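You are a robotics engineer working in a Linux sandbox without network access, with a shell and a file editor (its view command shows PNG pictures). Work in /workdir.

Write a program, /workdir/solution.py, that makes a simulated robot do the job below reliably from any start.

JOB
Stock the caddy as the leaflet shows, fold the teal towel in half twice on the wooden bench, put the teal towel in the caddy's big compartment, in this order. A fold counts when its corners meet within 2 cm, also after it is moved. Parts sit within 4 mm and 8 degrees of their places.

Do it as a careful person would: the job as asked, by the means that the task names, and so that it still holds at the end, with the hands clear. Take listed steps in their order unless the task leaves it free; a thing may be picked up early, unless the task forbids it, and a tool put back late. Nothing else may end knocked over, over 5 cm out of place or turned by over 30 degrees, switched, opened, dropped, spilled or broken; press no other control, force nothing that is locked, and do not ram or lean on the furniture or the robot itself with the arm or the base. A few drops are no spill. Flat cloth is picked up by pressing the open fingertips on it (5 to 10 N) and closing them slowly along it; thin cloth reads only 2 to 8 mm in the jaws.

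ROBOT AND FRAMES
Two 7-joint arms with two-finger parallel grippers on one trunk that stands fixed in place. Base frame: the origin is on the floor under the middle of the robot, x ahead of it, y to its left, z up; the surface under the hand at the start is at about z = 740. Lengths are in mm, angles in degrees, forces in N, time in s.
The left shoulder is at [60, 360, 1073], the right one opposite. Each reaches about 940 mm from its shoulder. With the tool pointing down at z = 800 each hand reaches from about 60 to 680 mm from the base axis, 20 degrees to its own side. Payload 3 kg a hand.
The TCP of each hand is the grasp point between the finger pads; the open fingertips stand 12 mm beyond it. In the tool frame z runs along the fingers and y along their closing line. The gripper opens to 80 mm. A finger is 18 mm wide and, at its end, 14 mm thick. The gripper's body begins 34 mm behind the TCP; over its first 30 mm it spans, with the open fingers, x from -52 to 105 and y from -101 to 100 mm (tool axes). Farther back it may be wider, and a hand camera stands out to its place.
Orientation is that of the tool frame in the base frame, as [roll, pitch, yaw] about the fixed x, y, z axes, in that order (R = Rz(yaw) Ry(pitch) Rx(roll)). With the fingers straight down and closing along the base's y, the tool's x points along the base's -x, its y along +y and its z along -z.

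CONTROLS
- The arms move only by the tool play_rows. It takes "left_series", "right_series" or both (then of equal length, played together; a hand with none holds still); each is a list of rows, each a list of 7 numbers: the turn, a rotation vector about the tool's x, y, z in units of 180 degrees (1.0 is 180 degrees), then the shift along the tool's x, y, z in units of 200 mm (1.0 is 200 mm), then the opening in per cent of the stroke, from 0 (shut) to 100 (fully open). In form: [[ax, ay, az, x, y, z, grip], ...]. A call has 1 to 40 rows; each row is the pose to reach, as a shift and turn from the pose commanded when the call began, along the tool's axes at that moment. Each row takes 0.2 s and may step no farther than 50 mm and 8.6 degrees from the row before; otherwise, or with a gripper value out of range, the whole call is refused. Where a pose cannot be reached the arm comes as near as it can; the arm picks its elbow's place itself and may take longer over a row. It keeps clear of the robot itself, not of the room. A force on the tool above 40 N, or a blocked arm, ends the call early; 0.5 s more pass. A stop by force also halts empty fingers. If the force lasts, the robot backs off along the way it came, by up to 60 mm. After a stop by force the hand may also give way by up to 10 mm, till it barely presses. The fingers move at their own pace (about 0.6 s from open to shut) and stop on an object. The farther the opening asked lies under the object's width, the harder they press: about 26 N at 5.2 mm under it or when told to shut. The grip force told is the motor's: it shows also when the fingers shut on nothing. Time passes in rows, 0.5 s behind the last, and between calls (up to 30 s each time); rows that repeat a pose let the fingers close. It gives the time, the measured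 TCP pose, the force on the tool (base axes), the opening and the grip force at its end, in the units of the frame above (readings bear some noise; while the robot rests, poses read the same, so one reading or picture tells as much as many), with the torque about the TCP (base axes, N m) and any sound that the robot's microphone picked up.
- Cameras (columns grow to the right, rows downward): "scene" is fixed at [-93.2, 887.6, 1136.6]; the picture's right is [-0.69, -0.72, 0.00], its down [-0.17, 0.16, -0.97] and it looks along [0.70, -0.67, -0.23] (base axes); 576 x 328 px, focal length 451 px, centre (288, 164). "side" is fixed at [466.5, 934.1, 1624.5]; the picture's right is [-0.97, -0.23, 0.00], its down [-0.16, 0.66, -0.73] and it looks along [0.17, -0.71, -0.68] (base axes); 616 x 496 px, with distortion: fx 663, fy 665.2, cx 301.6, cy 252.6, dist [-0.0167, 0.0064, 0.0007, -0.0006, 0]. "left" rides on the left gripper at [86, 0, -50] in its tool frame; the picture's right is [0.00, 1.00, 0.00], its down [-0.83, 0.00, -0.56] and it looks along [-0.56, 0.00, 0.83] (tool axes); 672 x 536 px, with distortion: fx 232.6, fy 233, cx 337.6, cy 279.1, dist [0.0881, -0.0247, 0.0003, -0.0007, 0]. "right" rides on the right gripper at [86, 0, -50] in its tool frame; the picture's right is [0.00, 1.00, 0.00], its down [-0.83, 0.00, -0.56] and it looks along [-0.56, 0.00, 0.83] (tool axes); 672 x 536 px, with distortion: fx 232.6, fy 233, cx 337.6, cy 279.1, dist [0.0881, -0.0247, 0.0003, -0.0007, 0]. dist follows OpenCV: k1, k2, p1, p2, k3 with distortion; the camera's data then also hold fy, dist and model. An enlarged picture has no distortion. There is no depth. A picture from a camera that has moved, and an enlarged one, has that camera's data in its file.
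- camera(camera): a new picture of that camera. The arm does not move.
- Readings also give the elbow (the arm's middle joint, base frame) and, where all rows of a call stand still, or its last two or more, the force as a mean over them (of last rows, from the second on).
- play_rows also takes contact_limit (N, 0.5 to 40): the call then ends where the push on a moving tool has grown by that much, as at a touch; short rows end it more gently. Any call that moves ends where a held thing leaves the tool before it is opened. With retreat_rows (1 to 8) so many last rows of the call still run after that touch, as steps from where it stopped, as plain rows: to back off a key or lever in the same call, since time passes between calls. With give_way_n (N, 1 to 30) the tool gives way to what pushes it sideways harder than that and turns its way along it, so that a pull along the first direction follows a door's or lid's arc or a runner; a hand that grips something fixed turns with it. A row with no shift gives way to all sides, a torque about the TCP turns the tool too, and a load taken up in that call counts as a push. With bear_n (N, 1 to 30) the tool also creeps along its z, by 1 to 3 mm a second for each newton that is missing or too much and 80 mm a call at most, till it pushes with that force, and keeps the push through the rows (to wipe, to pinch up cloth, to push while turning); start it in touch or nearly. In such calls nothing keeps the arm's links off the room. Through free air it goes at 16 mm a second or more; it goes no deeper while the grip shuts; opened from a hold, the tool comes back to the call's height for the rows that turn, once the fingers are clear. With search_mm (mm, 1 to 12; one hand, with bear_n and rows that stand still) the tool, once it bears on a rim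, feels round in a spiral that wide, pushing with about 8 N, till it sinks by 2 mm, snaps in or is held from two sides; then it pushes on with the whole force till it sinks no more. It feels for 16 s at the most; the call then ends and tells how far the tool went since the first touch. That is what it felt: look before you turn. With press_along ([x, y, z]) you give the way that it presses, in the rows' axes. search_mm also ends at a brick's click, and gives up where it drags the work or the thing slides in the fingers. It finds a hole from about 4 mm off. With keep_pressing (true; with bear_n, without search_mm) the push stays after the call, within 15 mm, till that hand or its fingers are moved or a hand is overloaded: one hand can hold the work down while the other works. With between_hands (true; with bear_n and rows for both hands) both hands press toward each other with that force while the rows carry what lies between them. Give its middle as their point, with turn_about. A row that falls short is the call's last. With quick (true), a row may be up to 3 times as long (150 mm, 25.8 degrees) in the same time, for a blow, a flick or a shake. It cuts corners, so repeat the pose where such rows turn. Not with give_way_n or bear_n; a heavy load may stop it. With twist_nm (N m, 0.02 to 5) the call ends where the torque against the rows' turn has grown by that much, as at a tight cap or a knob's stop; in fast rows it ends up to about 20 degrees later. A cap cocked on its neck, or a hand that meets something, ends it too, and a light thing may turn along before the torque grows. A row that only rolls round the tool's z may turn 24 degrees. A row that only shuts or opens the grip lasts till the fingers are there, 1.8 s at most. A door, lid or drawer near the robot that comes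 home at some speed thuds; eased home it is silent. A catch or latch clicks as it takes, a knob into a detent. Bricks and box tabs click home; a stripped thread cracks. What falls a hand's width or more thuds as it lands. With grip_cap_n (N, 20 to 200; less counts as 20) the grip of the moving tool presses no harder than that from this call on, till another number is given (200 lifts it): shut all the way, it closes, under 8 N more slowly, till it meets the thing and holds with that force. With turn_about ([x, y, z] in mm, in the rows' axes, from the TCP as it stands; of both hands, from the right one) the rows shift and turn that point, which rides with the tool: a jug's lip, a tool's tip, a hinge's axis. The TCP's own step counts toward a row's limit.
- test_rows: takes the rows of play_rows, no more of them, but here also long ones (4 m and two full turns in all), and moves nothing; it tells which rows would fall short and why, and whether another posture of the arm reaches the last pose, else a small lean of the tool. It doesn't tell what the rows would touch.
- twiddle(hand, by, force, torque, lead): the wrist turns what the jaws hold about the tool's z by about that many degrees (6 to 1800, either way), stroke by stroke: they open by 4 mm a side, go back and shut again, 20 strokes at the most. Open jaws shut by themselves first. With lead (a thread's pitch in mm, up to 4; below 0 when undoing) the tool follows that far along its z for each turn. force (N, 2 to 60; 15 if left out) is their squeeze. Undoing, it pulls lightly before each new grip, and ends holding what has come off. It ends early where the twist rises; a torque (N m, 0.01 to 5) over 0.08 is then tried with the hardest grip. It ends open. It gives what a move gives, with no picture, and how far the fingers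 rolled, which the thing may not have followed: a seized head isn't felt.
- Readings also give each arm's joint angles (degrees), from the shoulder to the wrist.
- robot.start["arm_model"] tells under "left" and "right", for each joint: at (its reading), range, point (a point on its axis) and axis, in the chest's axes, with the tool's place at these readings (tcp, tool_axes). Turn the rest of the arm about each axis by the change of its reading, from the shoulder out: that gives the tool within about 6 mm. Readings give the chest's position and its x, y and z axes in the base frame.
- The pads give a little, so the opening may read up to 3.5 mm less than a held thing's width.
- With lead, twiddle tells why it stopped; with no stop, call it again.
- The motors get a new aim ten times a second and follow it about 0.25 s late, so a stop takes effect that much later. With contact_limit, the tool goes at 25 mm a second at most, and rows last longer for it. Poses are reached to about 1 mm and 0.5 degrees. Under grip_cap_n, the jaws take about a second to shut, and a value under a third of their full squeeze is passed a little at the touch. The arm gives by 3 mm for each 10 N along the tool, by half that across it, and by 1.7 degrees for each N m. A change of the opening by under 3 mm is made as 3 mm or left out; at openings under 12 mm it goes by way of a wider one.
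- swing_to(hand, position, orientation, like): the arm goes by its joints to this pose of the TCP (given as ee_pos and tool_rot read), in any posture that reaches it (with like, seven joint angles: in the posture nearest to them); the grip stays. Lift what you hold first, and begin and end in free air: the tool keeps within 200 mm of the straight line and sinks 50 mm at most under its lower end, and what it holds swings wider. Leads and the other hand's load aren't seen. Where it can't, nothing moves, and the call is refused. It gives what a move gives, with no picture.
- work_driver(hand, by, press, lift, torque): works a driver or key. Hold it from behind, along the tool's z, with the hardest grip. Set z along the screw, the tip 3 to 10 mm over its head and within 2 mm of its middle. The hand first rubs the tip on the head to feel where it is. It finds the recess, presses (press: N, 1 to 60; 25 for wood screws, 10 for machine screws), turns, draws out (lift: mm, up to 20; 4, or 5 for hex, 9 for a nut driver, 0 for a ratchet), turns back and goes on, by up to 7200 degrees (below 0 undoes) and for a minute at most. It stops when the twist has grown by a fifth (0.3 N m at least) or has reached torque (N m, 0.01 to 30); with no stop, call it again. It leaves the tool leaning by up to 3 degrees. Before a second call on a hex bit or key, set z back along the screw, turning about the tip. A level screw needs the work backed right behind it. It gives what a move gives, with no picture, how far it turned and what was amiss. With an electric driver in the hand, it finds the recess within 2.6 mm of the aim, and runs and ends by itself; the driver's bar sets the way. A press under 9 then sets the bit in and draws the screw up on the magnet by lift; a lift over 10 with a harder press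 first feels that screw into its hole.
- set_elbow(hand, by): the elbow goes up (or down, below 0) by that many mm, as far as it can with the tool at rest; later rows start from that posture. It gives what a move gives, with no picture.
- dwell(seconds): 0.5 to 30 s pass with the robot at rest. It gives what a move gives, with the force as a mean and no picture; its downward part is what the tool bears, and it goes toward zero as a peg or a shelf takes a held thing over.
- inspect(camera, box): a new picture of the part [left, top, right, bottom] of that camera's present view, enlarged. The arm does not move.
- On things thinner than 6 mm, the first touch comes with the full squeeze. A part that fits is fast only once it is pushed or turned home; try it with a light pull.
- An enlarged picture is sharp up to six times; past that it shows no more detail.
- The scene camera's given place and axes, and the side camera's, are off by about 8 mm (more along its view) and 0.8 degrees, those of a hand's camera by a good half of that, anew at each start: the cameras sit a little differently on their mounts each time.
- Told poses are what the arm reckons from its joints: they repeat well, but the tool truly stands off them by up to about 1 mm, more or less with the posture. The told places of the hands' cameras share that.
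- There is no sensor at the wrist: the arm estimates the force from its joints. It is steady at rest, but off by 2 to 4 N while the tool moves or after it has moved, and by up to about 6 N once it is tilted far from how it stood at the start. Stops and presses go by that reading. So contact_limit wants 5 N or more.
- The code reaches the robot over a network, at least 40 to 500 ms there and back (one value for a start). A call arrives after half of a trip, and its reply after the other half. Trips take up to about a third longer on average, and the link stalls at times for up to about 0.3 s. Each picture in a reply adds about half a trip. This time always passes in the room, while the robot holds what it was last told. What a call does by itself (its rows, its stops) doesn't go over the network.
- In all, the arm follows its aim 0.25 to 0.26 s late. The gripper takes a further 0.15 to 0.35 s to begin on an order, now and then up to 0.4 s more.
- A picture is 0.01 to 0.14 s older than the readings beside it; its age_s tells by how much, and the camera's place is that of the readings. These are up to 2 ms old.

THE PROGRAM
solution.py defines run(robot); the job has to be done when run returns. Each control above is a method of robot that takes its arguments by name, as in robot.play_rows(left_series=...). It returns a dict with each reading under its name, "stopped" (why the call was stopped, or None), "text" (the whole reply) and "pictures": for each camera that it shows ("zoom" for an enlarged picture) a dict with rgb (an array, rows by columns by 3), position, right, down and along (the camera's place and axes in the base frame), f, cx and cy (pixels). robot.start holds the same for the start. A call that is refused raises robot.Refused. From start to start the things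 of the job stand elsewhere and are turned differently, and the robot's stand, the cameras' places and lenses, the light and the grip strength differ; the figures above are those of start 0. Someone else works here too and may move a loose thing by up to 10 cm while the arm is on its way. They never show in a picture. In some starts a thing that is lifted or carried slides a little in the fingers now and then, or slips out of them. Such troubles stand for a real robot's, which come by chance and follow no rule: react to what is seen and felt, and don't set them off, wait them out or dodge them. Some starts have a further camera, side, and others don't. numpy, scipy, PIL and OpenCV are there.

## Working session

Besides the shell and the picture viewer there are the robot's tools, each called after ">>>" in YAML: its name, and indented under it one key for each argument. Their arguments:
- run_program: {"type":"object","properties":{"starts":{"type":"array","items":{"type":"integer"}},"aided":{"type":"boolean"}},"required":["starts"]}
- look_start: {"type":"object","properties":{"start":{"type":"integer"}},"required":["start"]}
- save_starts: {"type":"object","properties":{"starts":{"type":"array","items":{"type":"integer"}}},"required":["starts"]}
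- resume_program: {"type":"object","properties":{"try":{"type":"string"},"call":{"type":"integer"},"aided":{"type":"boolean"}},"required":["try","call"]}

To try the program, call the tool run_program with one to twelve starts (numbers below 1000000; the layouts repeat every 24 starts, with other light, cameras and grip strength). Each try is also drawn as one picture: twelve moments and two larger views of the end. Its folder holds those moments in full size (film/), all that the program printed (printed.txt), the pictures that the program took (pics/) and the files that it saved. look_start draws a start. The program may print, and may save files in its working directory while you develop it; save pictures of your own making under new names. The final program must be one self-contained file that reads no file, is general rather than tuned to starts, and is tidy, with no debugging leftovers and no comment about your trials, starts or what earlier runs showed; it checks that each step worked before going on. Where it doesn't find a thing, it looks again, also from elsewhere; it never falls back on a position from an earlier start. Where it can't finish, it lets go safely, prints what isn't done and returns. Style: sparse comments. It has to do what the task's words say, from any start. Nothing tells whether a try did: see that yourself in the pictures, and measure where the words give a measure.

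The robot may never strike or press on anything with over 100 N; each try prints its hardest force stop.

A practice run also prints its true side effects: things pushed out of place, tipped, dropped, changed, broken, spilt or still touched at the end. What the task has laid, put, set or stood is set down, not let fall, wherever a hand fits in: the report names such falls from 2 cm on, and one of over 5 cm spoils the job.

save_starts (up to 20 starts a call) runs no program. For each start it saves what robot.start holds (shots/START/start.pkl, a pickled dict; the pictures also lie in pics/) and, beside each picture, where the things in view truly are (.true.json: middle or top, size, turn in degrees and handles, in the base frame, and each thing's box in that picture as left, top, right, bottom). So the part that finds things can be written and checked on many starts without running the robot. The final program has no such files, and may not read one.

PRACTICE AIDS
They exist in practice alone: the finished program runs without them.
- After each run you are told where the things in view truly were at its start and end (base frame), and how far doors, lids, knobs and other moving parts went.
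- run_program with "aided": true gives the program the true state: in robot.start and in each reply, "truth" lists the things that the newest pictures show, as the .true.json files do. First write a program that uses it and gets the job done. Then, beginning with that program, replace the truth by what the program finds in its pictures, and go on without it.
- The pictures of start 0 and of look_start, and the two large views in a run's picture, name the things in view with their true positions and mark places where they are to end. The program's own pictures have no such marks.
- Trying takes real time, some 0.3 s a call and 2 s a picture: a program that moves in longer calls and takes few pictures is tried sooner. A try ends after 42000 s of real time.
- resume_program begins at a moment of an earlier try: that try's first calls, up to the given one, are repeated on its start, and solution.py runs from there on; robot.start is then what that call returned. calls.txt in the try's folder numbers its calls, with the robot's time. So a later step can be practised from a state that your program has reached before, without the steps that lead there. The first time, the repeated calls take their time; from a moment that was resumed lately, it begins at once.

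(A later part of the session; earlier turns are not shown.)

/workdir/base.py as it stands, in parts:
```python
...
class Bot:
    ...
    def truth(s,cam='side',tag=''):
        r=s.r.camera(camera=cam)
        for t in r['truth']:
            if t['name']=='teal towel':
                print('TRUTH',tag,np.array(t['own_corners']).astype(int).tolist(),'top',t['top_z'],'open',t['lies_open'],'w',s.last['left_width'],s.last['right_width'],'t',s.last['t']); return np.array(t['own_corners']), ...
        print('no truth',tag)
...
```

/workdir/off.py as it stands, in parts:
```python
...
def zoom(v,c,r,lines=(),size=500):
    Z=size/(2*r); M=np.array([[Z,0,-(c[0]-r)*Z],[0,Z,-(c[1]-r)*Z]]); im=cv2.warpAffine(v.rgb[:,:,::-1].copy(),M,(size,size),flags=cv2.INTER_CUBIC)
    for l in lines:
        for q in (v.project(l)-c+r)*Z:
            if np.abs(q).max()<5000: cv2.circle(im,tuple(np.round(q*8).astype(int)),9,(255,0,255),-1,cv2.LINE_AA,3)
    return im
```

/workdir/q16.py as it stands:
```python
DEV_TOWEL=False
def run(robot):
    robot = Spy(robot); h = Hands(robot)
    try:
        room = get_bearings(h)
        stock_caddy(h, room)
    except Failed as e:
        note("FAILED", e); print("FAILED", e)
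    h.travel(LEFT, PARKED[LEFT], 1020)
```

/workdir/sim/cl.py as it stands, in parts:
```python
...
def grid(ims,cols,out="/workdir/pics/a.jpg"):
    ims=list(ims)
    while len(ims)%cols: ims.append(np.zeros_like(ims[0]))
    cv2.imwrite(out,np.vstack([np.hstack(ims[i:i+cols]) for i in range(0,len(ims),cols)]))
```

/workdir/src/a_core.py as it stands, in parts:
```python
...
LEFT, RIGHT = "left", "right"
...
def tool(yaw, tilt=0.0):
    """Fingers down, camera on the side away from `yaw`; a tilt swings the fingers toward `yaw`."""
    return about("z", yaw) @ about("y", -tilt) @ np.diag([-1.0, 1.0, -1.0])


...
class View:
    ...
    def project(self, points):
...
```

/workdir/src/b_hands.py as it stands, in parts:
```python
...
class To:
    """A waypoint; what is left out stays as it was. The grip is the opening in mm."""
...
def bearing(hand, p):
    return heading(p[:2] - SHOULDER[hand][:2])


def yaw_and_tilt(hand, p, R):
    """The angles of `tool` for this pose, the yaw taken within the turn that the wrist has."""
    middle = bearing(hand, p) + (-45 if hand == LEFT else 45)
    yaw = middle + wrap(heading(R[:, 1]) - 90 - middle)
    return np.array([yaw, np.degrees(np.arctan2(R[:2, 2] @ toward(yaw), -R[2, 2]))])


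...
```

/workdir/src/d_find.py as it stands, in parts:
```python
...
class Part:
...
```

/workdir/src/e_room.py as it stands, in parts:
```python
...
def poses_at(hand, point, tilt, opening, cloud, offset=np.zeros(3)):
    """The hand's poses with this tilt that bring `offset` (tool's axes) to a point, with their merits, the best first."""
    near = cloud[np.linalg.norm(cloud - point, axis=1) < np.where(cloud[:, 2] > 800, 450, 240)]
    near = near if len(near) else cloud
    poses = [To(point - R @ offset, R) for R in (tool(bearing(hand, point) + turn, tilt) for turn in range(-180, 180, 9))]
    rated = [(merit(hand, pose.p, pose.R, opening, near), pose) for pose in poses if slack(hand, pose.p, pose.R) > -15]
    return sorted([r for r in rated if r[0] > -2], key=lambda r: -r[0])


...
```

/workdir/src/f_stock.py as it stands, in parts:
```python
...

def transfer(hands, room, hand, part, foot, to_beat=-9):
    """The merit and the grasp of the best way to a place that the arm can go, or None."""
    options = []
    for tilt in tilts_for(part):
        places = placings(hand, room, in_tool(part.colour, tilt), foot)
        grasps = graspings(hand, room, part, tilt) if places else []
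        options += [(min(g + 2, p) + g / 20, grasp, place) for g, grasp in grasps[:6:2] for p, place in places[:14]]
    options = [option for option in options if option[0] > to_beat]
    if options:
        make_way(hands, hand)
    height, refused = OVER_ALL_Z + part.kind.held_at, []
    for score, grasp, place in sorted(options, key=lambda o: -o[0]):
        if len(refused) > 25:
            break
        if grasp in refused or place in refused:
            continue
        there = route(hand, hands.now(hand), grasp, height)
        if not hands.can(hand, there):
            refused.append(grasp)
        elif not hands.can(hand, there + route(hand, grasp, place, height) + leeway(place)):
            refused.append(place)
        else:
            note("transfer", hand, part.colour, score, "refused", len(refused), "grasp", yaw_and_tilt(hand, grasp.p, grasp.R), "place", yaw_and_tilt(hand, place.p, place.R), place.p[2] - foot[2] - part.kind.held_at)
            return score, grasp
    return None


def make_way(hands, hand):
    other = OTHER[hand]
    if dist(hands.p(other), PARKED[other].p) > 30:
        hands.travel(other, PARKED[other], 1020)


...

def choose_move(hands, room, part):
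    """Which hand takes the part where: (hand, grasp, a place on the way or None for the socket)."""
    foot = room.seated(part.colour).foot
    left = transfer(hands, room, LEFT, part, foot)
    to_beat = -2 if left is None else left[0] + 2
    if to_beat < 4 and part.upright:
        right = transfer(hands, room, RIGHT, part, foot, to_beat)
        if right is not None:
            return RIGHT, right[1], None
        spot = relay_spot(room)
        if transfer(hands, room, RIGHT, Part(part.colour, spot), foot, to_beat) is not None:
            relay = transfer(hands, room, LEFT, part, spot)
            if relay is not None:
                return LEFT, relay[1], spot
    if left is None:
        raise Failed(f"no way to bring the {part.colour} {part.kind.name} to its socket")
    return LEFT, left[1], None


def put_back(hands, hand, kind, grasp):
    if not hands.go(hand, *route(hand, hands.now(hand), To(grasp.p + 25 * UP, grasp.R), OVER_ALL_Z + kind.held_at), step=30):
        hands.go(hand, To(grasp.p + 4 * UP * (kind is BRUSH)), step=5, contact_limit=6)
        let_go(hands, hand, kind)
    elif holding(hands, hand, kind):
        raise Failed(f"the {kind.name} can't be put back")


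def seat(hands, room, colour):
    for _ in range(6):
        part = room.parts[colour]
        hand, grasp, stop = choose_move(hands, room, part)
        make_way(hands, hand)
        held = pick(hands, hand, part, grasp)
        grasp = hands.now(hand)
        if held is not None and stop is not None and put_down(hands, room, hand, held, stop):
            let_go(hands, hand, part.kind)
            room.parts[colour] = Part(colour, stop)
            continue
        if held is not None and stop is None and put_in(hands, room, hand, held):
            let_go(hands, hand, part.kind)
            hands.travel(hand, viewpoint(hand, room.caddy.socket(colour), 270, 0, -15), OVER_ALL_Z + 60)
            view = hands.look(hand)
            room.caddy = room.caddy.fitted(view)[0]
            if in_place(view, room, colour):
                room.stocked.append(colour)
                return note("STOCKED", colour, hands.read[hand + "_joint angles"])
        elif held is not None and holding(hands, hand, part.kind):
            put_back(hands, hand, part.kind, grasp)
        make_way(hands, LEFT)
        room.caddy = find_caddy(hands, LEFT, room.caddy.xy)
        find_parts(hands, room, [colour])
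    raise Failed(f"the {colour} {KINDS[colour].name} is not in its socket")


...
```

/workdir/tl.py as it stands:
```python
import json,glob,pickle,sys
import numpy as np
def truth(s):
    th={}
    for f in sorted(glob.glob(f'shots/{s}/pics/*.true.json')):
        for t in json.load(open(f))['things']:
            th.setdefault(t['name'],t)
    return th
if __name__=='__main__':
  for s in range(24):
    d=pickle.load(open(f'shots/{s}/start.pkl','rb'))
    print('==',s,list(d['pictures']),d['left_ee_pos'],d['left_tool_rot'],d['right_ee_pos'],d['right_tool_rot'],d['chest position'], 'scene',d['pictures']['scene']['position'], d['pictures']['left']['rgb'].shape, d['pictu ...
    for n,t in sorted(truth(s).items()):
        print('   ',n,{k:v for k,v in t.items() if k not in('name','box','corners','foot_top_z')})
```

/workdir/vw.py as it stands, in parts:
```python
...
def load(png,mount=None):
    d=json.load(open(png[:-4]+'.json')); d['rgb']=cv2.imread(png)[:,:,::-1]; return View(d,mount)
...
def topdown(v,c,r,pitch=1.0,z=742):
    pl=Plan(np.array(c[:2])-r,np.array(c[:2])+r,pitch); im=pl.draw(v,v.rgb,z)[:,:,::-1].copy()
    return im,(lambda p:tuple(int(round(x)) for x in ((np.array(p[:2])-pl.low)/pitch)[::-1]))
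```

```bash
cd /workdir && python3 - <<'E'
p='src/e_room.py'; s=open(p).read()
s=s.replace("""    poses = [To(point - R @ offset, R) for R in (tool(bearing(hand, point) + turn, tilt) for turn in range(-180, 180, 9))]
""","""    yaws = bearing(hand, point) + np.arange(-207, 118, 9) * (1 if hand == LEFT else -1)
    poses = [To(point - R @ offset, R) for R in (tool(yaw, tilt) for yaw in yaws)]
""")
open(p,'w').write(s)
p='src/f_stock.py'; s=open(p).read()
s=s.replace("""def transfer(hands, room, hand, part, foot, to_beat=-9):""","""def transfer(hands, room, hand, part, foot, failed, to_beat=-9):""")
s=s.replace("""        options += [(min(g + 2, p) + g / 20, grasp, place) for g, grasp in grasps[:6:2] for p, place in places[:14]]
    options = [option for option in options if option[0] > to_beat]
""","""        cost = abs(tilt) / 15 + 4 * sum(abs(tilt - t) < 8 for t in failed)
        options += [(min(g + 2, p, 10) + (g + p) / 20 - cost, min(g + 2, p), grasp, place)
                    for g, grasp in grasps[:6:2] for p, place in places[:14] if min(g + 2, p) > to_beat]
""")
s=s.replace("for score, grasp, place in sorted(options, key=lambda o: -o[0]):","for _, score, grasp, place in sorted(options, key=lambda o: -o[0]):")
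s=s.replace("def choose_move(hands, room, part):","def choose_move(hands, room, part, failed):")
s=s.replace("transfer(hands, room, LEFT, part, foot)","transfer(hands, room, LEFT, part, foot, failed)")
s=s.replace("transfer(hands, room, RIGHT, part, foot, to_beat)","transfer(hands, room, RIGHT, part, foot, failed, to_beat)")
s=s.replace("Part(part.colour, spot), foot, to_beat)","Part(part.colour, spot), foot, failed, to_beat)")
s=s.replace("transfer(hands, room, LEFT, part, spot)","transfer(hands, room, LEFT, part, spot, failed)")
s=s.replace("""def seat(hands, room, colour):
    for _ in range(6):""","""def seat(hands, room, colour):
    failed = []
    for _ in range(6):""")
s=s.replace("choose_move(hands, room, part)","choose_move(hands, room, part, failed)")
s=s.replace("""            put_back(hands, hand, part.kind, grasp)
        make_way(hands, LEFT)""","""            failed.append(yaw_and_tilt(hand, grasp.p, grasp.R)[1])
            put_back(hands, hand, part.kind, grasp)
        make_way(hands, LEFT)""")
open(p,'w').write(s)
E
./build.sh q16.py && cp -r src src_046; cat lq2.py lq6.py lq4.py
```

```text
def slanted(azimuth, pitch, camera):
    """Fingers toward `azimuth`, `pitch` below level, one above the other; camera on their left (1) or right (-1)."""
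    z = np.array([*toward(azimuth) * np.cos(np.radians(pitch)), -np.sin(np.radians(pitch))])
    x = at(toward(azimuth + 90 * camera), 0)
    return np.column_stack([x, np.cross(z, x), z])

def corners_true(h, cam=RIGHT):
    h.robot.camera(camera=cam)
    return np.array(h.robot.truth["teal towel"]["own_corners"])

def slide(h, hand, a, b, R, turn=0.0, opening=0.0, level=BENCH_Z):
    h.go(hand, To(at(a, level + 60), R, opening))
    h.go(hand, To(at(a, level + 17)), step=22)
    down = [float(v) for v in -R[2]]
    h.go(hand, To(), To(), To(), bear_n=6, press_along=down)
    now = h.now(hand)
    h.go(hand, To(at(b, now.p[2]), about("z", turn) @ R), step=10, turn=4, bear_n=6, press_along=down)
    note("slid", h.p(hand), h.read[hand + "_ft_force"])
    h.rise(hand, level + 60)

def top_view(h, xy, z=980):
    p = at(xy, z)
    h.rise(RIGHT, 850)
    h.go(RIGHT, To(p, leaning(RIGHT, p, tool(0, -25)), OPEN))
    return h.look(RIGHT)

def gaps(cs):
    note("GAPS", sorted(round(dist(cs[i, :2], cs[j, :2])) for i in range(4) for j in range(i)))

def spread(h, xy, way, start=0.0, push=6):
    """Presses both fingertips on the cloth and opens them along `way`; the rear one stays where it is."""
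    R = tool(wrap(2 * (heading(way) + 90)) / 2)
    h.go(RIGHT, To(at(xy, BENCH_Z + 60), R, start))
    h.go(RIGHT, To(at(xy, BENCH_Z + 20)), step=22)
    down = [float(v) for v in -R[2]]
    h.go(RIGHT, To(), To(), To(), To(), bear_n=push, press_along=down)
    p = h.now(RIGHT).p
    h.go(RIGHT, *[To(p + at(way, 0) * (g - start) / 2, grip=g) for g in np.linspace(start, OPEN, 9)], To(), To(), bear_n=push, press_along=down)
    note("spread", h.p(RIGHT), h.width(RIGHT))
    h.rise(RIGHT, 810)

def tip_at(xy, z, a):
    R = rolled(a); return To(at(xy, z) - 12 * R[:, 2], R)

def take_end(h, S):
    g = tip_at(S, 742, 45); R = g.R
    h.rise(RIGHT, 830)
    h.go(RIGHT, To(g.p - R[:, 2] * 60 + [0, 0, 20], R, 70), To(g.p - R[:, 2] * 30))
    h.go(RIGHT, g, step=12)
    note("holds", h.set_grip(RIGHT, 0))

def carry_over(h, S, T, top):
    w = lambda k, z, a: tip_at(S + (T - S) * k, 743 + z * top, a)
    h.go(RIGHT, w(0.03, 0.3, 38), w(0.2, 0.8, 20), w(0.5, 1, -5), w(0.72, 0.8, -18), w(0.92, 0.4, -20), tip_at(T, 754, -18), step=20)
    h.look(RIGHT)
    h.set_grip(RIGHT, 60)
    h.go(RIGHT, To(h.p(RIGHT) + [0, 10, 50]), step=15)

def true_corners(h):
    return np.array(h.robot.truth["teal towel"]["own_corners"])[:, :2]

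def quad(o):
    box = cv2.boxPoints(cv2.minAreaRect(o.points.astype(np.float32)))
    cs = o.corners()
    out = []
    for b in box:
        c = min(cs, key=lambda c: dist(c["tip"], b))
        out.append(c["tip"] if dist(c["tip"], b) < 25 else b)
    return np.array(out, float)

def strip(h, c0, at_=(130, 160), z=960):
    o = towel_outline(top_view(h, c0 + at_, z), Plan(c0 - 60, c0 + [450, 400]))
    q = quad(o); q = q[np.argsort(q[:, 1])]
    r, l = q[:2], q[2:]; r = r[np.argsort(r[:, 0])]; l = l[np.argsort(l[:, 0])]
    note("right end", r, "left end", l)
    return r, l

def rolled(angle):
    return about("x", angle) @ tool(0)
```

>>> run_program:
  starts: [15,17,19,2,4,7,8,10]
  aided: true

```text
start 15: the program ran to its end; ended at 518 s after 268 calls; force stops 0; side effects: none; picture: runs/046_start15/film.png
truly, at the start (base frame, mm): grey caddy middle [738.0, -65.0, 762.0], turned 142.0 degrees; green brush middle [652.0, 275.0, 758.0], turned -90.0 degrees; red brush middle [652.0, 235.0, 758.0], turned -90.0 degrees; yellow brush middle [652.0, 195.0, 758.0], turned -90.0 degrees; orange bottle middle [932.0, 357.0, 801.0], turned -46.0 degrees; blue bottle middle [858.0, 201.0, 805.0], turned -90.0 degrees; purple jar middle [784.0, 199.0, 768.0], turned -90.0 degrees; pink jar middle [784.0, 271.0, 768.0], turned -90.0 degrees; teal towel middle [680.0, -484.0, 761.0], its own corners [[697.0, -478.0, 742.0], [758.0, -555.0, 741.0], [713.0, -519.0, 796.0], [566.0, -396.0, 741.0]], 30% lying open; wooden bench top [930.0, 0.0, 740.0], turned -90.0 degrees; caddy's big compartment top [782.0, -65.0, 744.0], turned 142.0 degrees
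truly, at the end (base frame, mm): grey caddy middle [738.0, -66.0, 762.0], turned 142.0 degrees; green brush middle [636.0, -121.0, 821.0], turned 141.0 degrees; red brush middle [707.0, -177.0, 821.0], turned -18.0 degrees; yellow brush middle [672.0, -150.0, 821.0], turned 153.0 degrees; orange bottle middle [588.0, -84.0, 805.0], turned -150.0 degrees; blue bottle middle [755.0, -217.0, 805.0], turned -80.0 degrees; purple jar middle [785.0, 198.0, 768.0], turned -90.0 degrees; pink jar middle [698.0, 54.0, 775.0], turned 46.0 degrees; teal towel middle [680.0, -484.0, 761.0], its own corners [[697.0, -478.0, 742.0], [758.0, -555.0, 741.0], [713.0, -519.0, 796.0], [566.0, -396.0, 741.0]], 30% lying open; wooden bench top [930.0, 0.0, 740.0], turned -90.0 degrees; caddy's big compartment top [783.0, -65.0, 744.0], turned 142.0 degrees
FAILED the pink jar is not in its socket

start 17: the program ran to its end; ended at 325 s after 171 calls; force stops 0; side effects: none; picture: runs/046_start17/film.png
truly, at the start (base frame, mm): grey caddy middle [741.0, -44.0, 762.0], turned -121.0 degrees; green brush middle [652.0, 275.0, 758.0], turned -90.0 degrees; red brush middle [652.0, 235.0, 758.0], turned -90.0 degrees; yellow brush middle [652.0, 195.0, 758.0], turned -90.0 degrees; orange bottle middle [864.0, 347.0, 801.0], turned -133.0 degrees; blue bottle middle [858.0, 201.0, 805.0], turned -90.0 degrees; purple jar middle [784.0, 199.0, 768.0], turned -90.0 degrees; pink jar middle [784.0, 271.0, 768.0], turned -90.0 degrees; teal towel middle [769.0, -411.0, 761.0], its own corners [[787.0, -421.0, 741.0], [771.0, -494.0, 742.0], [802.0, -441.0, 789.0], [709.0, -292.0, 741.0]], 26% lying open; wooden bench top [930.0, 0.0, 740.0], turned -90.0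 degrees; caddy's big compartment top [736.0, 1.0, 744.0], turned -121.0 degrees; white drying tray middle [730.0, 235.0, 749.0], turned -90.0 degrees
truly, at the end (base frame, mm): grey caddy middle [724.0, -42.0, 762.0], turned -121.0 degrees; green brush middle [793.0, -134.0, 821.0], turned -125.0 degrees; red brush middle [839.0, -57.0, 821.0], turned -146.0 degrees; yellow brush middle [816.0, -97.0, 821.0], turned -130.0 degrees; orange bottle middle [761.0, -189.0, 805.0], turned -89.0 degrees; blue bottle middle [870.0, -3.0, 805.0], turned -159.0 degrees; purple jar middle [686.0, -145.0, 768.0], turned -143.0 degrees; pink jar middle [604.0, -96.0, 768.0], turned -14.0 degrees; teal towel middle [769.0, -411.0, 761.0], its own corners [[787.0, -421.0, 741.0], [771.0, -494.0, 742.0], [802.0, -441.0, 789.0], [709.0, -292.0, 741.0]], 26% lying open; wooden bench top [930.0, 0.0, 740.0], turned -90.0 degrees; caddy's big compartment top [718.0, 2.0, 744.0], turned -121.0 degrees

start 19: the program ran to its end; ended at 332 s after 170 calls; force stops 0; side effects: none; picture: runs/046_start19/film.png
truly, at the start (base frame, mm): grey caddy middle [731.0, 67.0, 762.0], turned -169.0 degrees; green brush middle [652.0, 375.0, 758.0], turned -90.0 degrees; red brush middle [652.0, 335.0, 758.0], turned -90.0 degrees; yellow brush middle [652.0, 295.0, 758.0], turned -90.0 degrees; orange bottle middle [858.0, 369.0, 805.0], turned -90.0 degrees; blue bottle middle [861.0, 312.0, 805.0], turned -123.0 degrees; purple jar middle [784.0, 299.0, 768.0], turned -90.0 degrees; pink jar middle [784.0, 371.0, 768.0], turned -90.0 degrees; teal towel middle [672.0, -261.0, 761.0], its own corners [[682.0, -240.0, 741.0], [732.0, -328.0, 741.0],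 [714.0, -281.0, 787.0], [559.0, -172.0, 741.0]], 28% lying open; wooden bench top [930.0, 100.0, 740.0], turned -90.0 degrees; caddy's big compartment top [760.0, 101.0, 744.0], turned -169.0 degrees
truly, at the end (base frame, mm): grey caddy middle [696.0, 68.0, 762.0], turned -168.0 degrees; green brush middle [675.0, -45.0, 821.0], turned -169.0 degrees; red brush middle [763.0, -26.0, 821.0], turned 178.0 degrees; yellow brush middle [719.0, -36.0, 821.0], turned -173.0 degrees; orange bottle middle [614.0, -60.0, 805.0], turned -128.0 degrees; blue bottle middle [825.0, -12.0, 805.0], turned 116.0 degrees; purple jar middle [596.0, 26.0, 768.0], turned 9.0 degrees; pink jar middle [574.0, 118.0, 768.0], turned 64.0 degrees; teal towel middle [672.0, -261.0, 761.0], its own corners [[682.0, -240.0, 741.0], [732.0, -328.0, 741.0], [714.0, -281.0, 787.0], [559.0, -172.0, 741.0]], 28% lying open; wooden bench top [930.0, 100.0, 740.0], turned -90.0 degrees; caddy's big compartment top [724.0, 103.0, 744.0], turned -168.0 degrees

start 2: the program ran to its end; ended at 314 s after 167 calls; force stops 0; side effects: none; picture: runs/046_start2/film.png
truly, at the start (base frame, mm): grey caddy middle [802.0, 132.0, 762.0], turned -92.0 degrees; green brush middle [702.0, 425.0, 758.0], turned -90.0 degrees; red brush middle [702.0, 385.0, 758.0], turned -90.0 degrees; yellow brush middle [702.0, 345.0, 758.0], turned -90.0 degrees; orange bottle middle [901.0, 475.0, 801.0], turned -121.0 degrees; blue bottle middle [908.0, 351.0, 805.0], turned -90.0 degrees; purple jar middle [834.0, 349.0, 768.0], turned -90.0 degrees; pink jar middle [834.0, 421.0, 768.0], turned -90.0 degrees; teal towel middle [701.0, -235.0, 761.0], its own corners [[719.0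, -247.0, 741.0], [729.0, -325.0, 741.0], [712.0, -287.0, 778.0], [614.0, -123.0, 741.0]], 31% lying open; wooden bench top [980.0, 150.0, 740.0], turned -90.0 degrees; caddy's big compartment top [776.0, 168.0, 744.0], turned -92.0 degrees
truly, at the end (base frame, mm): grey caddy middle [746.0, 116.0, 762.0], turned -93.0 degrees; green brush middle [850.0, 67.0, 821.0], turned -137.0 degrees; red brush middle [855.0, 156.0, 821.0], turned -115.0 degrees; yellow brush middle [852.0, 112.0, 821.0], turned -143.0 degrees; orange bottle middle [847.0, 2.0, 805.0], turned -125.0 degrees; blue bottle middle [857.0, 219.0, 805.0], turned -119.0 degrees; purple jar middle [760.0, 8.0, 768.0], turned 49.0 degrees; pink jar middle [664.0, 13.0, 768.0], turned 1.0 degrees; teal towel middle [701.0, -235.0, 761.0], its own corners [[719.0, -247.0, 741.0], [729.0, -325.0, 741.0], [712.0, -287.0, 778.0], [614.0, -123.0, 741.0]], 31% lying open; wooden bench top [980.0, 150.0, 740.0], turned -90.0 degrees; caddy's big compartment top [719.0, 153.0, 744.0], turned -93.0 degrees

start 4: the program ran to its end; ended at 335 s after 161 calls; force stops 0; side effects: none; picture: runs/046_start4/film.png
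truly, at the start (base frame, mm): grey caddy middle [724.0, 17.0, 762.0], turned 84.0 degrees; green brush middle [652.0, 375.0, 758.0], turned -90.0 degrees; red brush middle [652.0, 335.0, 758.0], turned -90.0 degrees; yellow brush middle [652.0, 295.0, 758.0], turned -90.0 degrees; orange bottle middle [858.0, 369.0, 805.0], turned -90.0 degrees; blue bottle middle [840.0, 314.0, 805.0], turned 94.0 degrees; purple jar middle [784.0, 299.0, 768.0], turned -90.0 degrees; pink jar middle [784.0, 371.0, 768.0], turned -90.0 degrees; teal towel middle [694.0, -329.0, 760.0], its own corners [[721.0, -332.0, 741.0], [739.0, -429.0, 741.0], [687.0, -382.0, 781.0], [625.0, -211.0, 741.0]], 31% lying open; wooden bench top [930.0, 100.0, 740.0], turned -90.0 degrees; caddy's big compartment top [749.0, -21.0, 744.0], turned 84.0 degrees; white drying tray middle [730.0, 335.0, 749.0], turned -90.0 degrees
truly, at the end (base frame, mm): grey caddy middle [724.0, 17.0, 762.0], turned 84.0 degrees; green brush middle [622.0, 73.0, 821.0], turned -144.0 degrees; red brush middle [614.0, -16.0, 821.0], turned 133.0 degrees; yellow brush middle [618.0, 29.0, 821.0], turned -139.0 degrees; orange bottle middle [628.0, 135.0, 805.0], turned 131.0 degrees; blue bottle middle [607.0, -79.0, 805.0], turned 125.0 degrees; purple jar middle [716.0, 127.0, 768.0], turned -122.0 degrees; pink jar middle [811.0, 116.0, 768.0], turned -37.0 degrees; teal towel middle [694.0, -329.0, 760.0], its own corners [[721.0, -332.0, 741.0], [739.0, -429.0, 741.0], [687.0, -382.0, 781.0], [625.0, -211.0, 741.0]], 31% lying open; wooden bench top [930.0, 100.0, 740.0], turned -90.0 degrees; caddy's big compartment top [749.0, -21.0, 744.0], turned 84.0 degrees

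start 7: the program ran to its end; ended at 363 s after 233 calls; force stops 0; side effects: none; picture: runs/046_start7/film.png
truly, at the start (base frame, mm): grey caddy middle [733.0, 38.0, 762.0], turned 27.0 degrees; green brush middle [652.0, 375.0, 758.0], turned -90.0 degrees; red brush middle [652.0, 335.0, 758.0], turned -90.0 degrees; yellow brush middle [652.0, 295.0, 758.0], turned -90.0 degrees; orange bottle middle [858.0, 369.0, 805.0], turned -90.0 degrees; blue bottle middle [843.0, 291.0, 805.0], turned 85.0 degrees; purple jar middle [784.0, 299.0, 768.0], turned -90.0 degrees; pink jar middle [784.0, 371.0, 768.0], turned -90.0 degrees; teal towel middle [748.0, -288.0, 762.0], its own corners [[769.0, -292.0, 741.0], [812.0, -361.0, 741.0], [767.0, -331.0, 794.0], [670.0, -170.0, 741.0]], 31% lying open; wooden bench top [930.0, 100.0, 740.0], turned -90.0 degrees; caddy's big compartment top [714.0, -2.0, 744.0], turned 27.0 degrees; white drying tray middle [730.0, 335.0, 749.0], turned -90.0 degrees
truly, at the end (base frame, mm): grey caddy middle [734.0, 38.0, 762.0], turned 27.0 degrees; green brush middle [725.0, 154.0, 821.0], turned -152.0 degrees; red brush middle [646.0, 113.0, 821.0], turned -139.0 degrees; yellow brush middle [686.0, 134.0, 821.0], turned -146.0 degrees; orange bottle middle [782.0, 183.0, 805.0], turned 133.0 degrees; blue bottle middle [590.0, 85.0, 805.0], turned 81.0 degrees; purple jar middle [822.0, 105.0, 768.0], turned 49.0 degrees; pink jar middle [863.0, 20.0, 768.0], turned 88.0 degrees; teal towel middle [748.0, -288.0, 762.0], its own corners [[769.0, -292.0, 741.0], [812.0, -361.0, 741.0], [767.0, -331.0, 794.0], [670.0, -170.0, 741.0]], 31% lying open; wooden bench top [930.0, 100.0, 740.0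], turned -90.0 degrees; caddy's big compartment top [715.0, -3.0, 744.0], turned 27.0 degrees

start 8: the program ran to its end; ended at 269 s after 158 calls; force stops 0; side effects: none; picture: runs/046_start8/film.png
truly, at the start (base frame, mm): grey caddy middle [713.0, 70.0, 762.0], turned -76.0 degrees; green brush middle [652.0, 375.0, 758.0], turned -90.0 degrees; red brush middle [652.0, 335.0, 758.0], turned -90.0 degrees; yellow brush middle [652.0, 295.0, 758.0], turned -90.0 degrees; orange bottle middle [824.0, 456.0, 801.0], turned 86.0 degrees; blue bottle middle [858.0, 301.0, 805.0], turned -90.0 degrees; purple jar middle [784.0, 299.0, 768.0], turned -90.0 degrees; pink jar middle [784.0, 371.0, 768.0], turned -90.0 degrees; teal towel middle [660.0, -402.0, 759.0], its own corners [[673.0, -369.0, 741.0], [749.0, -450.0, 741.0], [686.0, -431.0, 788.0], [526.0, -356.0, 741.0]], 29% lying open; wooden bench top [930.0, 100.0, 740.0], turned -90.0 degrees; caddy's big compartment top [677.0, 97.0, 744.0], turned -76.0 degrees; white drying tray middle [730.0, 335.0, 749.0], turned -90.0 degrees
truly, at the end (base frame, mm): grey caddy middle [713.0, 70.0, 762.0], turned -76.0 degrees; green brush middle [828.0, 53.0, 821.0], turned -145.0 degrees; red brush middle [805.0, 141.0, 821.0], turned -88.0 degrees; yellow brush middle [818.0, 97.0, 821.0], turned -127.0 degrees; orange bottle middle [843.0, -9.0, 805.0], turned 36.0 degrees; blue bottle middle [791.0, 201.0, 805.0], turned -118.0 degrees; purple jar middle [759.0, -29.0, 768.0], turned 39.0 degrees; pink jar middle [668.0, -53.0, 768.0], turned 19.0 degrees; teal towel middle [660.0, -402.0, 759.0], its own corners [[673.0, -369.0, 741.0], [749.0, -450.0, 741.0], [686.0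, -431.0, 788.0], [526.0, -356.0, 741.0]], 29% lying open; wooden bench top [930.0, 100.0, 740.0], turned -90.0 degrees; caddy's big compartment top [678.0, 97.0, 744.0], turned -76.0 degrees

start 10: the program ran to its end; ended at 345 s after 199 calls; force stops 0; side effects: none; picture: runs/046_start10/film.png
truly, at the start (base frame, mm): grey caddy middle [720.0, 27.0, 762.0], turned -13.0 degrees; green brush middle [652.0, 325.0, 758.0], turned -90.0 degrees; red brush middle [652.0, 285.0, 758.0], turned -90.0 degrees; yellow brush middle [652.0, 245.0, 758.0], turned -90.0 degrees; orange bottle middle [878.0, 401.0, 801.0], turned -143.0 degrees; blue bottle middle [841.0, 241.0, 805.0], turned -167.0 degrees; purple jar middle [784.0, 249.0, 768.0], turned -90.0 degrees; pink jar middle [784.0, 321.0, 768.0], turned -90.0 degrees; teal towel middle [743.0, -430.0, 759.0], its own corners [[762.0, -428.0, 741.0], [805.0, -503.0, 741.0], [770.0, -460.0, 794.0], [636.0, -333.0, 741.0]], 30% lying open; wooden bench top [930.0, 50.0, 740.0], turned -90.0 degrees; caddy's big compartment top [679.0, 7.0, 744.0], turned -13.0 degrees
truly, at the end (base frame, mm): grey caddy middle [702.0, 27.0, 762.0], turned -14.0 degrees; green brush middle [770.0, 121.0, 821.0], turned -145.0 degrees; red brush middle [683.0, 142.0, 821.0], turned -145.0 degrees; yellow brush middle [727.0, 131.0, 821.0], turned -144.0 degrees; orange bottle middle [833.0, 106.0, 805.0], turned -138.0 degrees; blue bottle middle [623.0, 156.0, 805.0], turned -138.0 degrees; purple jar middle [811.0, 20.0, 768.0], turned 38.0 degrees; pink jar middle [790.0, -72.0, 768.0], turned -1.0 degrees; teal towel middle [743.0, -430.0, 759.0], its own corners [[762.0, -428.0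, 741.0], [805.0, -503.0, 741.0], [770.0, -460.0, 794.0], [636.0, -333.0, 741.0]], 30% lying open; wooden bench top [930.0, 50.0, 740.0], turned -90.0 degrees; caddy's big compartment top [661.0, 8.0, 744.0], turned -14.0 degrees
```

```bash
cd /workdir; grep -n "pink" runs/046_start15/log.txt | head -3; awk '/STOCKED blue/{f=1} f' runs/046_start15/log.txt | grep -v "spotted\|test\|TRUE" | cut -c1-170 | head -70; echo; grep "outlook\|caddy \[" runs/046_start2/log.txt | cut -c1-140 | head -20
```

```text
6: 24  54.7 spotted pink 29.7
21: 39  83.0 spotted pink 30.1
35: 54 109.5 spotted pink 28.8
166 314.9 STOCKED blue [6.4,42.1,7.8,69.1,-4.9,83.8,2.8]
169 320.5 transfer left orange 13.2 refused 0 grasp [-0.4,30] place [-103,30] 0.0
171 325.6 before grasp [933,355,743] [0.7,1.6,0] clarity 22.2 like 10.0
174 331.4 holds 22.3 [0.4,0.5,3.3]
176 331.4 hover [-103,31] early 0.0 merit 13.2
178 339.7 follow [0,0,-0] swing 0.0 clar 28.4
178 339.7 caddy [1.9,-2.3] -0.4 aim [-0.1,0.9,1.4] 44.7 miss [1,-0.7,-25.8]
180 346.4 sunk 38.8 of 40.0 [-0.4,-1.3,5.3] [15,40,24,102,26,32,-92]
181 346.4 follow [0,0,0] swing 0.0 clar 32.6
181 346.4 verify [0.8,-0.5,0.5]
186 356.4 in place? orange [0.9,-1.4,0] 14.9 4.0
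186 356.4 STOCKED orange [38.7,37.2,1.8,76.9,-0.7,80.9,0.1]
188 356.4 transfer left pink 14.0 refused 0 grasp [-61.1,0] place [-43.1,0] 0.0
190 362.2 before grasp [789,269,744] [-0.2,-0.7,0] clarity 19.7 like 7.3
193 368.2 MISSED 0.0 [-0,0.1,-0.6]
198 376.2 caddy votes 5.0
203 382.0 transfer left pink 14.0 refused 0 grasp [-171,0] place [-43,0] 0.0
205 391.2 before grasp [722,254,744] [-1.3,0,0] clarity 20.6 like 9.7
208 397.2 holds 43.4 [0.1,0.3,-0.1]
210 397.2 hover [-25,0.1] early 0.0 merit 14.0
211 405.6 stopped stopped in row 31 (left hand): the held thing left the tool; the commanded pose is now the measured one
213 407.8 caddy votes 5.1
221 418.6 transfer left pink 11.0 refused 0 grasp [76.9,28] place [-232,-62] 5.0
223 425.6 before grasp [705,55,763] [-1.3,-7.3,0] clarity 12.9 like 4.7
225 431.4 caddy votes 5.1
233 441.8 transfer left pink 11.0 refused 0 grasp [78.2,28] place [-232,-62] 5.0
235 448.9 before grasp [705,55,763] [-1,-6.8,0] clarity 12.8 like 4.6
237 455.0 caddy votes 5.1
245 466.0 transfer left pink 11.0 refused 0 grasp [77.8,28] place [-232,-62] 5.0
247 474.0 before grasp [705,55,763] [-1,-7.2,0] clarity 12.9 like 3.9
249 479.6 caddy votes 5.1
257 489.7 transfer left pink 11.0 refused 0 grasp [76.5,28] place [-232,-62] 5.0
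259 497.0 before grasp [704,55,763] [-2,-7.6,0] clarity 12.7 like 3.8
261 502.6 caddy votes 5.1
267 512.6 FAILED the pink jar is not in its socket

 27  62.5 outlooks [-2.9,5,4.7] pull 20
 44  97.5 caddy [-1.8,-3.5] -0.1 aim [-0.6,0.7,0.6] 53.5 miss [-2.7,-3.8,-29.8]
 63 130.1 caddy [-1.5,-1.5] 0.1 aim [0,0.6,0.3] 74.5 miss [-2.3,-1.2,-29.2]
 82 162.6 caddy [-0.1,-2.3] -0.1 aim [-0.2,0.3,0.8] 71.4 miss [3.8,-4.2,-27.4]
101 196.3 caddy [-0.5,-1.5] -0.2 aim [0.4,0.9,2.1] 30.3 miss [-1.7,-0.3,-24.5]
120 229.1 caddy [1.2,-2.1] -0.1 aim [-0.5,0.8,1.3] 46.3 miss [2.4,-2,-20.1]
139 262.4 caddy [-1.5,-0.7] -0.1 aim [0.1,-0.1,0.2] 50.9 miss [-2.4,-1.2,-26.4]
158 296.1 caddy [-0.8,0.2] -0.1 aim [0.1,-0.2,0] 44.6 miss [-1.1,-1.3,-28.2]
```

```bash
cd /workdir && cat vw.py; ls runs/046_start15/pics | tail -12; python3 - <<'E'
exec(open('/workdir/off.py').read())
fs=sorted(glob.glob('runs/046_start15/pics/*_left.png'))
ims=[]
for f in fs[-3:]:
    v=load(f); c=v.project(np.array([698,54,775.])); ims.append(zoom(v,c,70))
cv2.imwrite('pics/a.jpg',np.hstack(ims))
E
```

```text
import glob,json,re,sys
exec("".join(open(f).read() for f in sorted(glob.glob('/workdir/src/*.py'))))
def load(png,mount=None):
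    d=json.load(open(png[:-4]+'.json')); d['rgb']=cv2.imread(png)[:,:,::-1]; return View(d,mount)
def grid(ims,cols,out='pics/a.jpg'):
    ims=list(ims)
    while len(ims)%cols: ims.append(np.zeros_like(ims[0]))
    cv2.imwrite(out,np.vstack([np.hstack(ims[i:i+cols]) for i in range(0,len(ims),cols)]),[cv2.IMWRITE_JPEG_QUALITY,90])
def topdown(v,c,r,pitch=1.0,z=742):
    pl=Plan(np.array(c[:2])-r,np.array(c[:2])+r,pitch); im=pl.draw(v,v.rgb,z)[:,:,::-1].copy()
    return im,(lambda p:tuple(int(round(x)) for x in ((np.array(p[:2])-pl.low)/pitch)[::-1]))
291_left.json
291_left.png
294_left.json
294_left.png
298_left.json
298_left.png
300_left.json
300_left.png
304_left.json
304_left.png
307_left.json
307_left.png
```

View /workdir/pics/a.jpg

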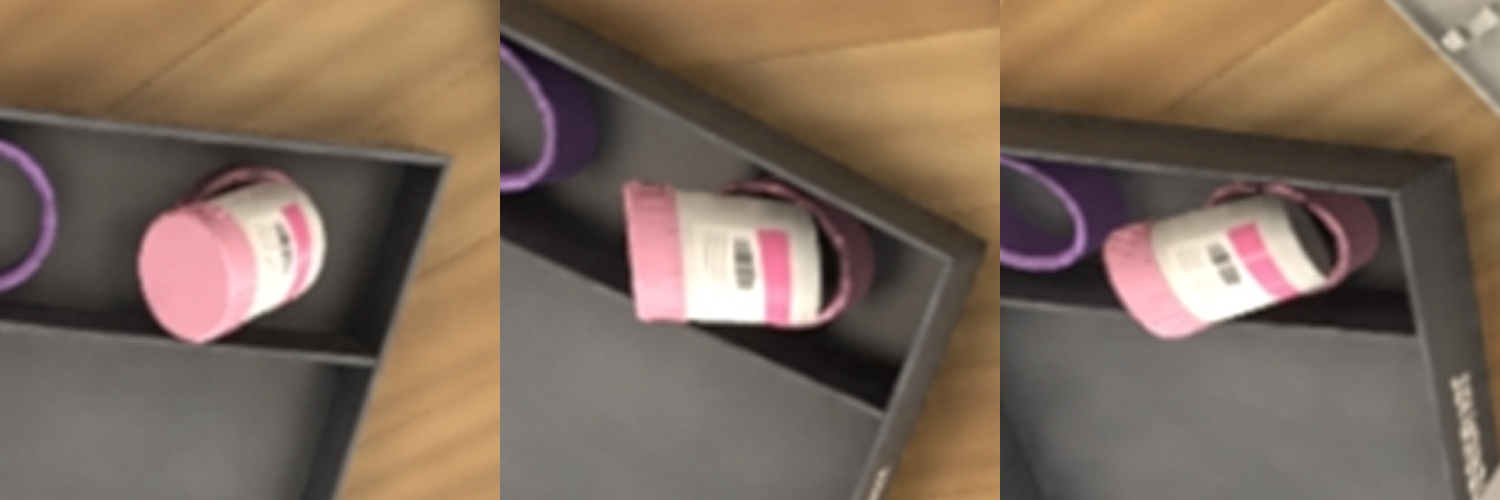

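```bash
cd /workdir; ls runs/033_start0/pics | grep png; python3 - <<'E'
exec(open('/workdir/off.py').read())
ims=[]
for s in (0,5,9,14,20):
    T=truth(s); b=T['wooden bench']['top']; c0=np.array([b[0]-405,b[1]-615])
    fs=sorted(glob.glob(f'runs/033_start{s}/pics/*_right.png'))
    row=[]
    for f in fs:
        v=load(f)
        if v.eye[2]>1000 and f!=fs[0]:
            im,px=topdown(v,c0+[190,170],250,1.6); row.append(im[::-1,::-1])
    ims.append(row)
grid([r[k] for k in range(4) for r in ims],5)
E
```

```text
000_left.png
000_right.png
000_scene.png
000_side.png
002_right.png
009_right.png
014_right.png
021_scene.png
026_right.png
034_right.png
039_right.png
```

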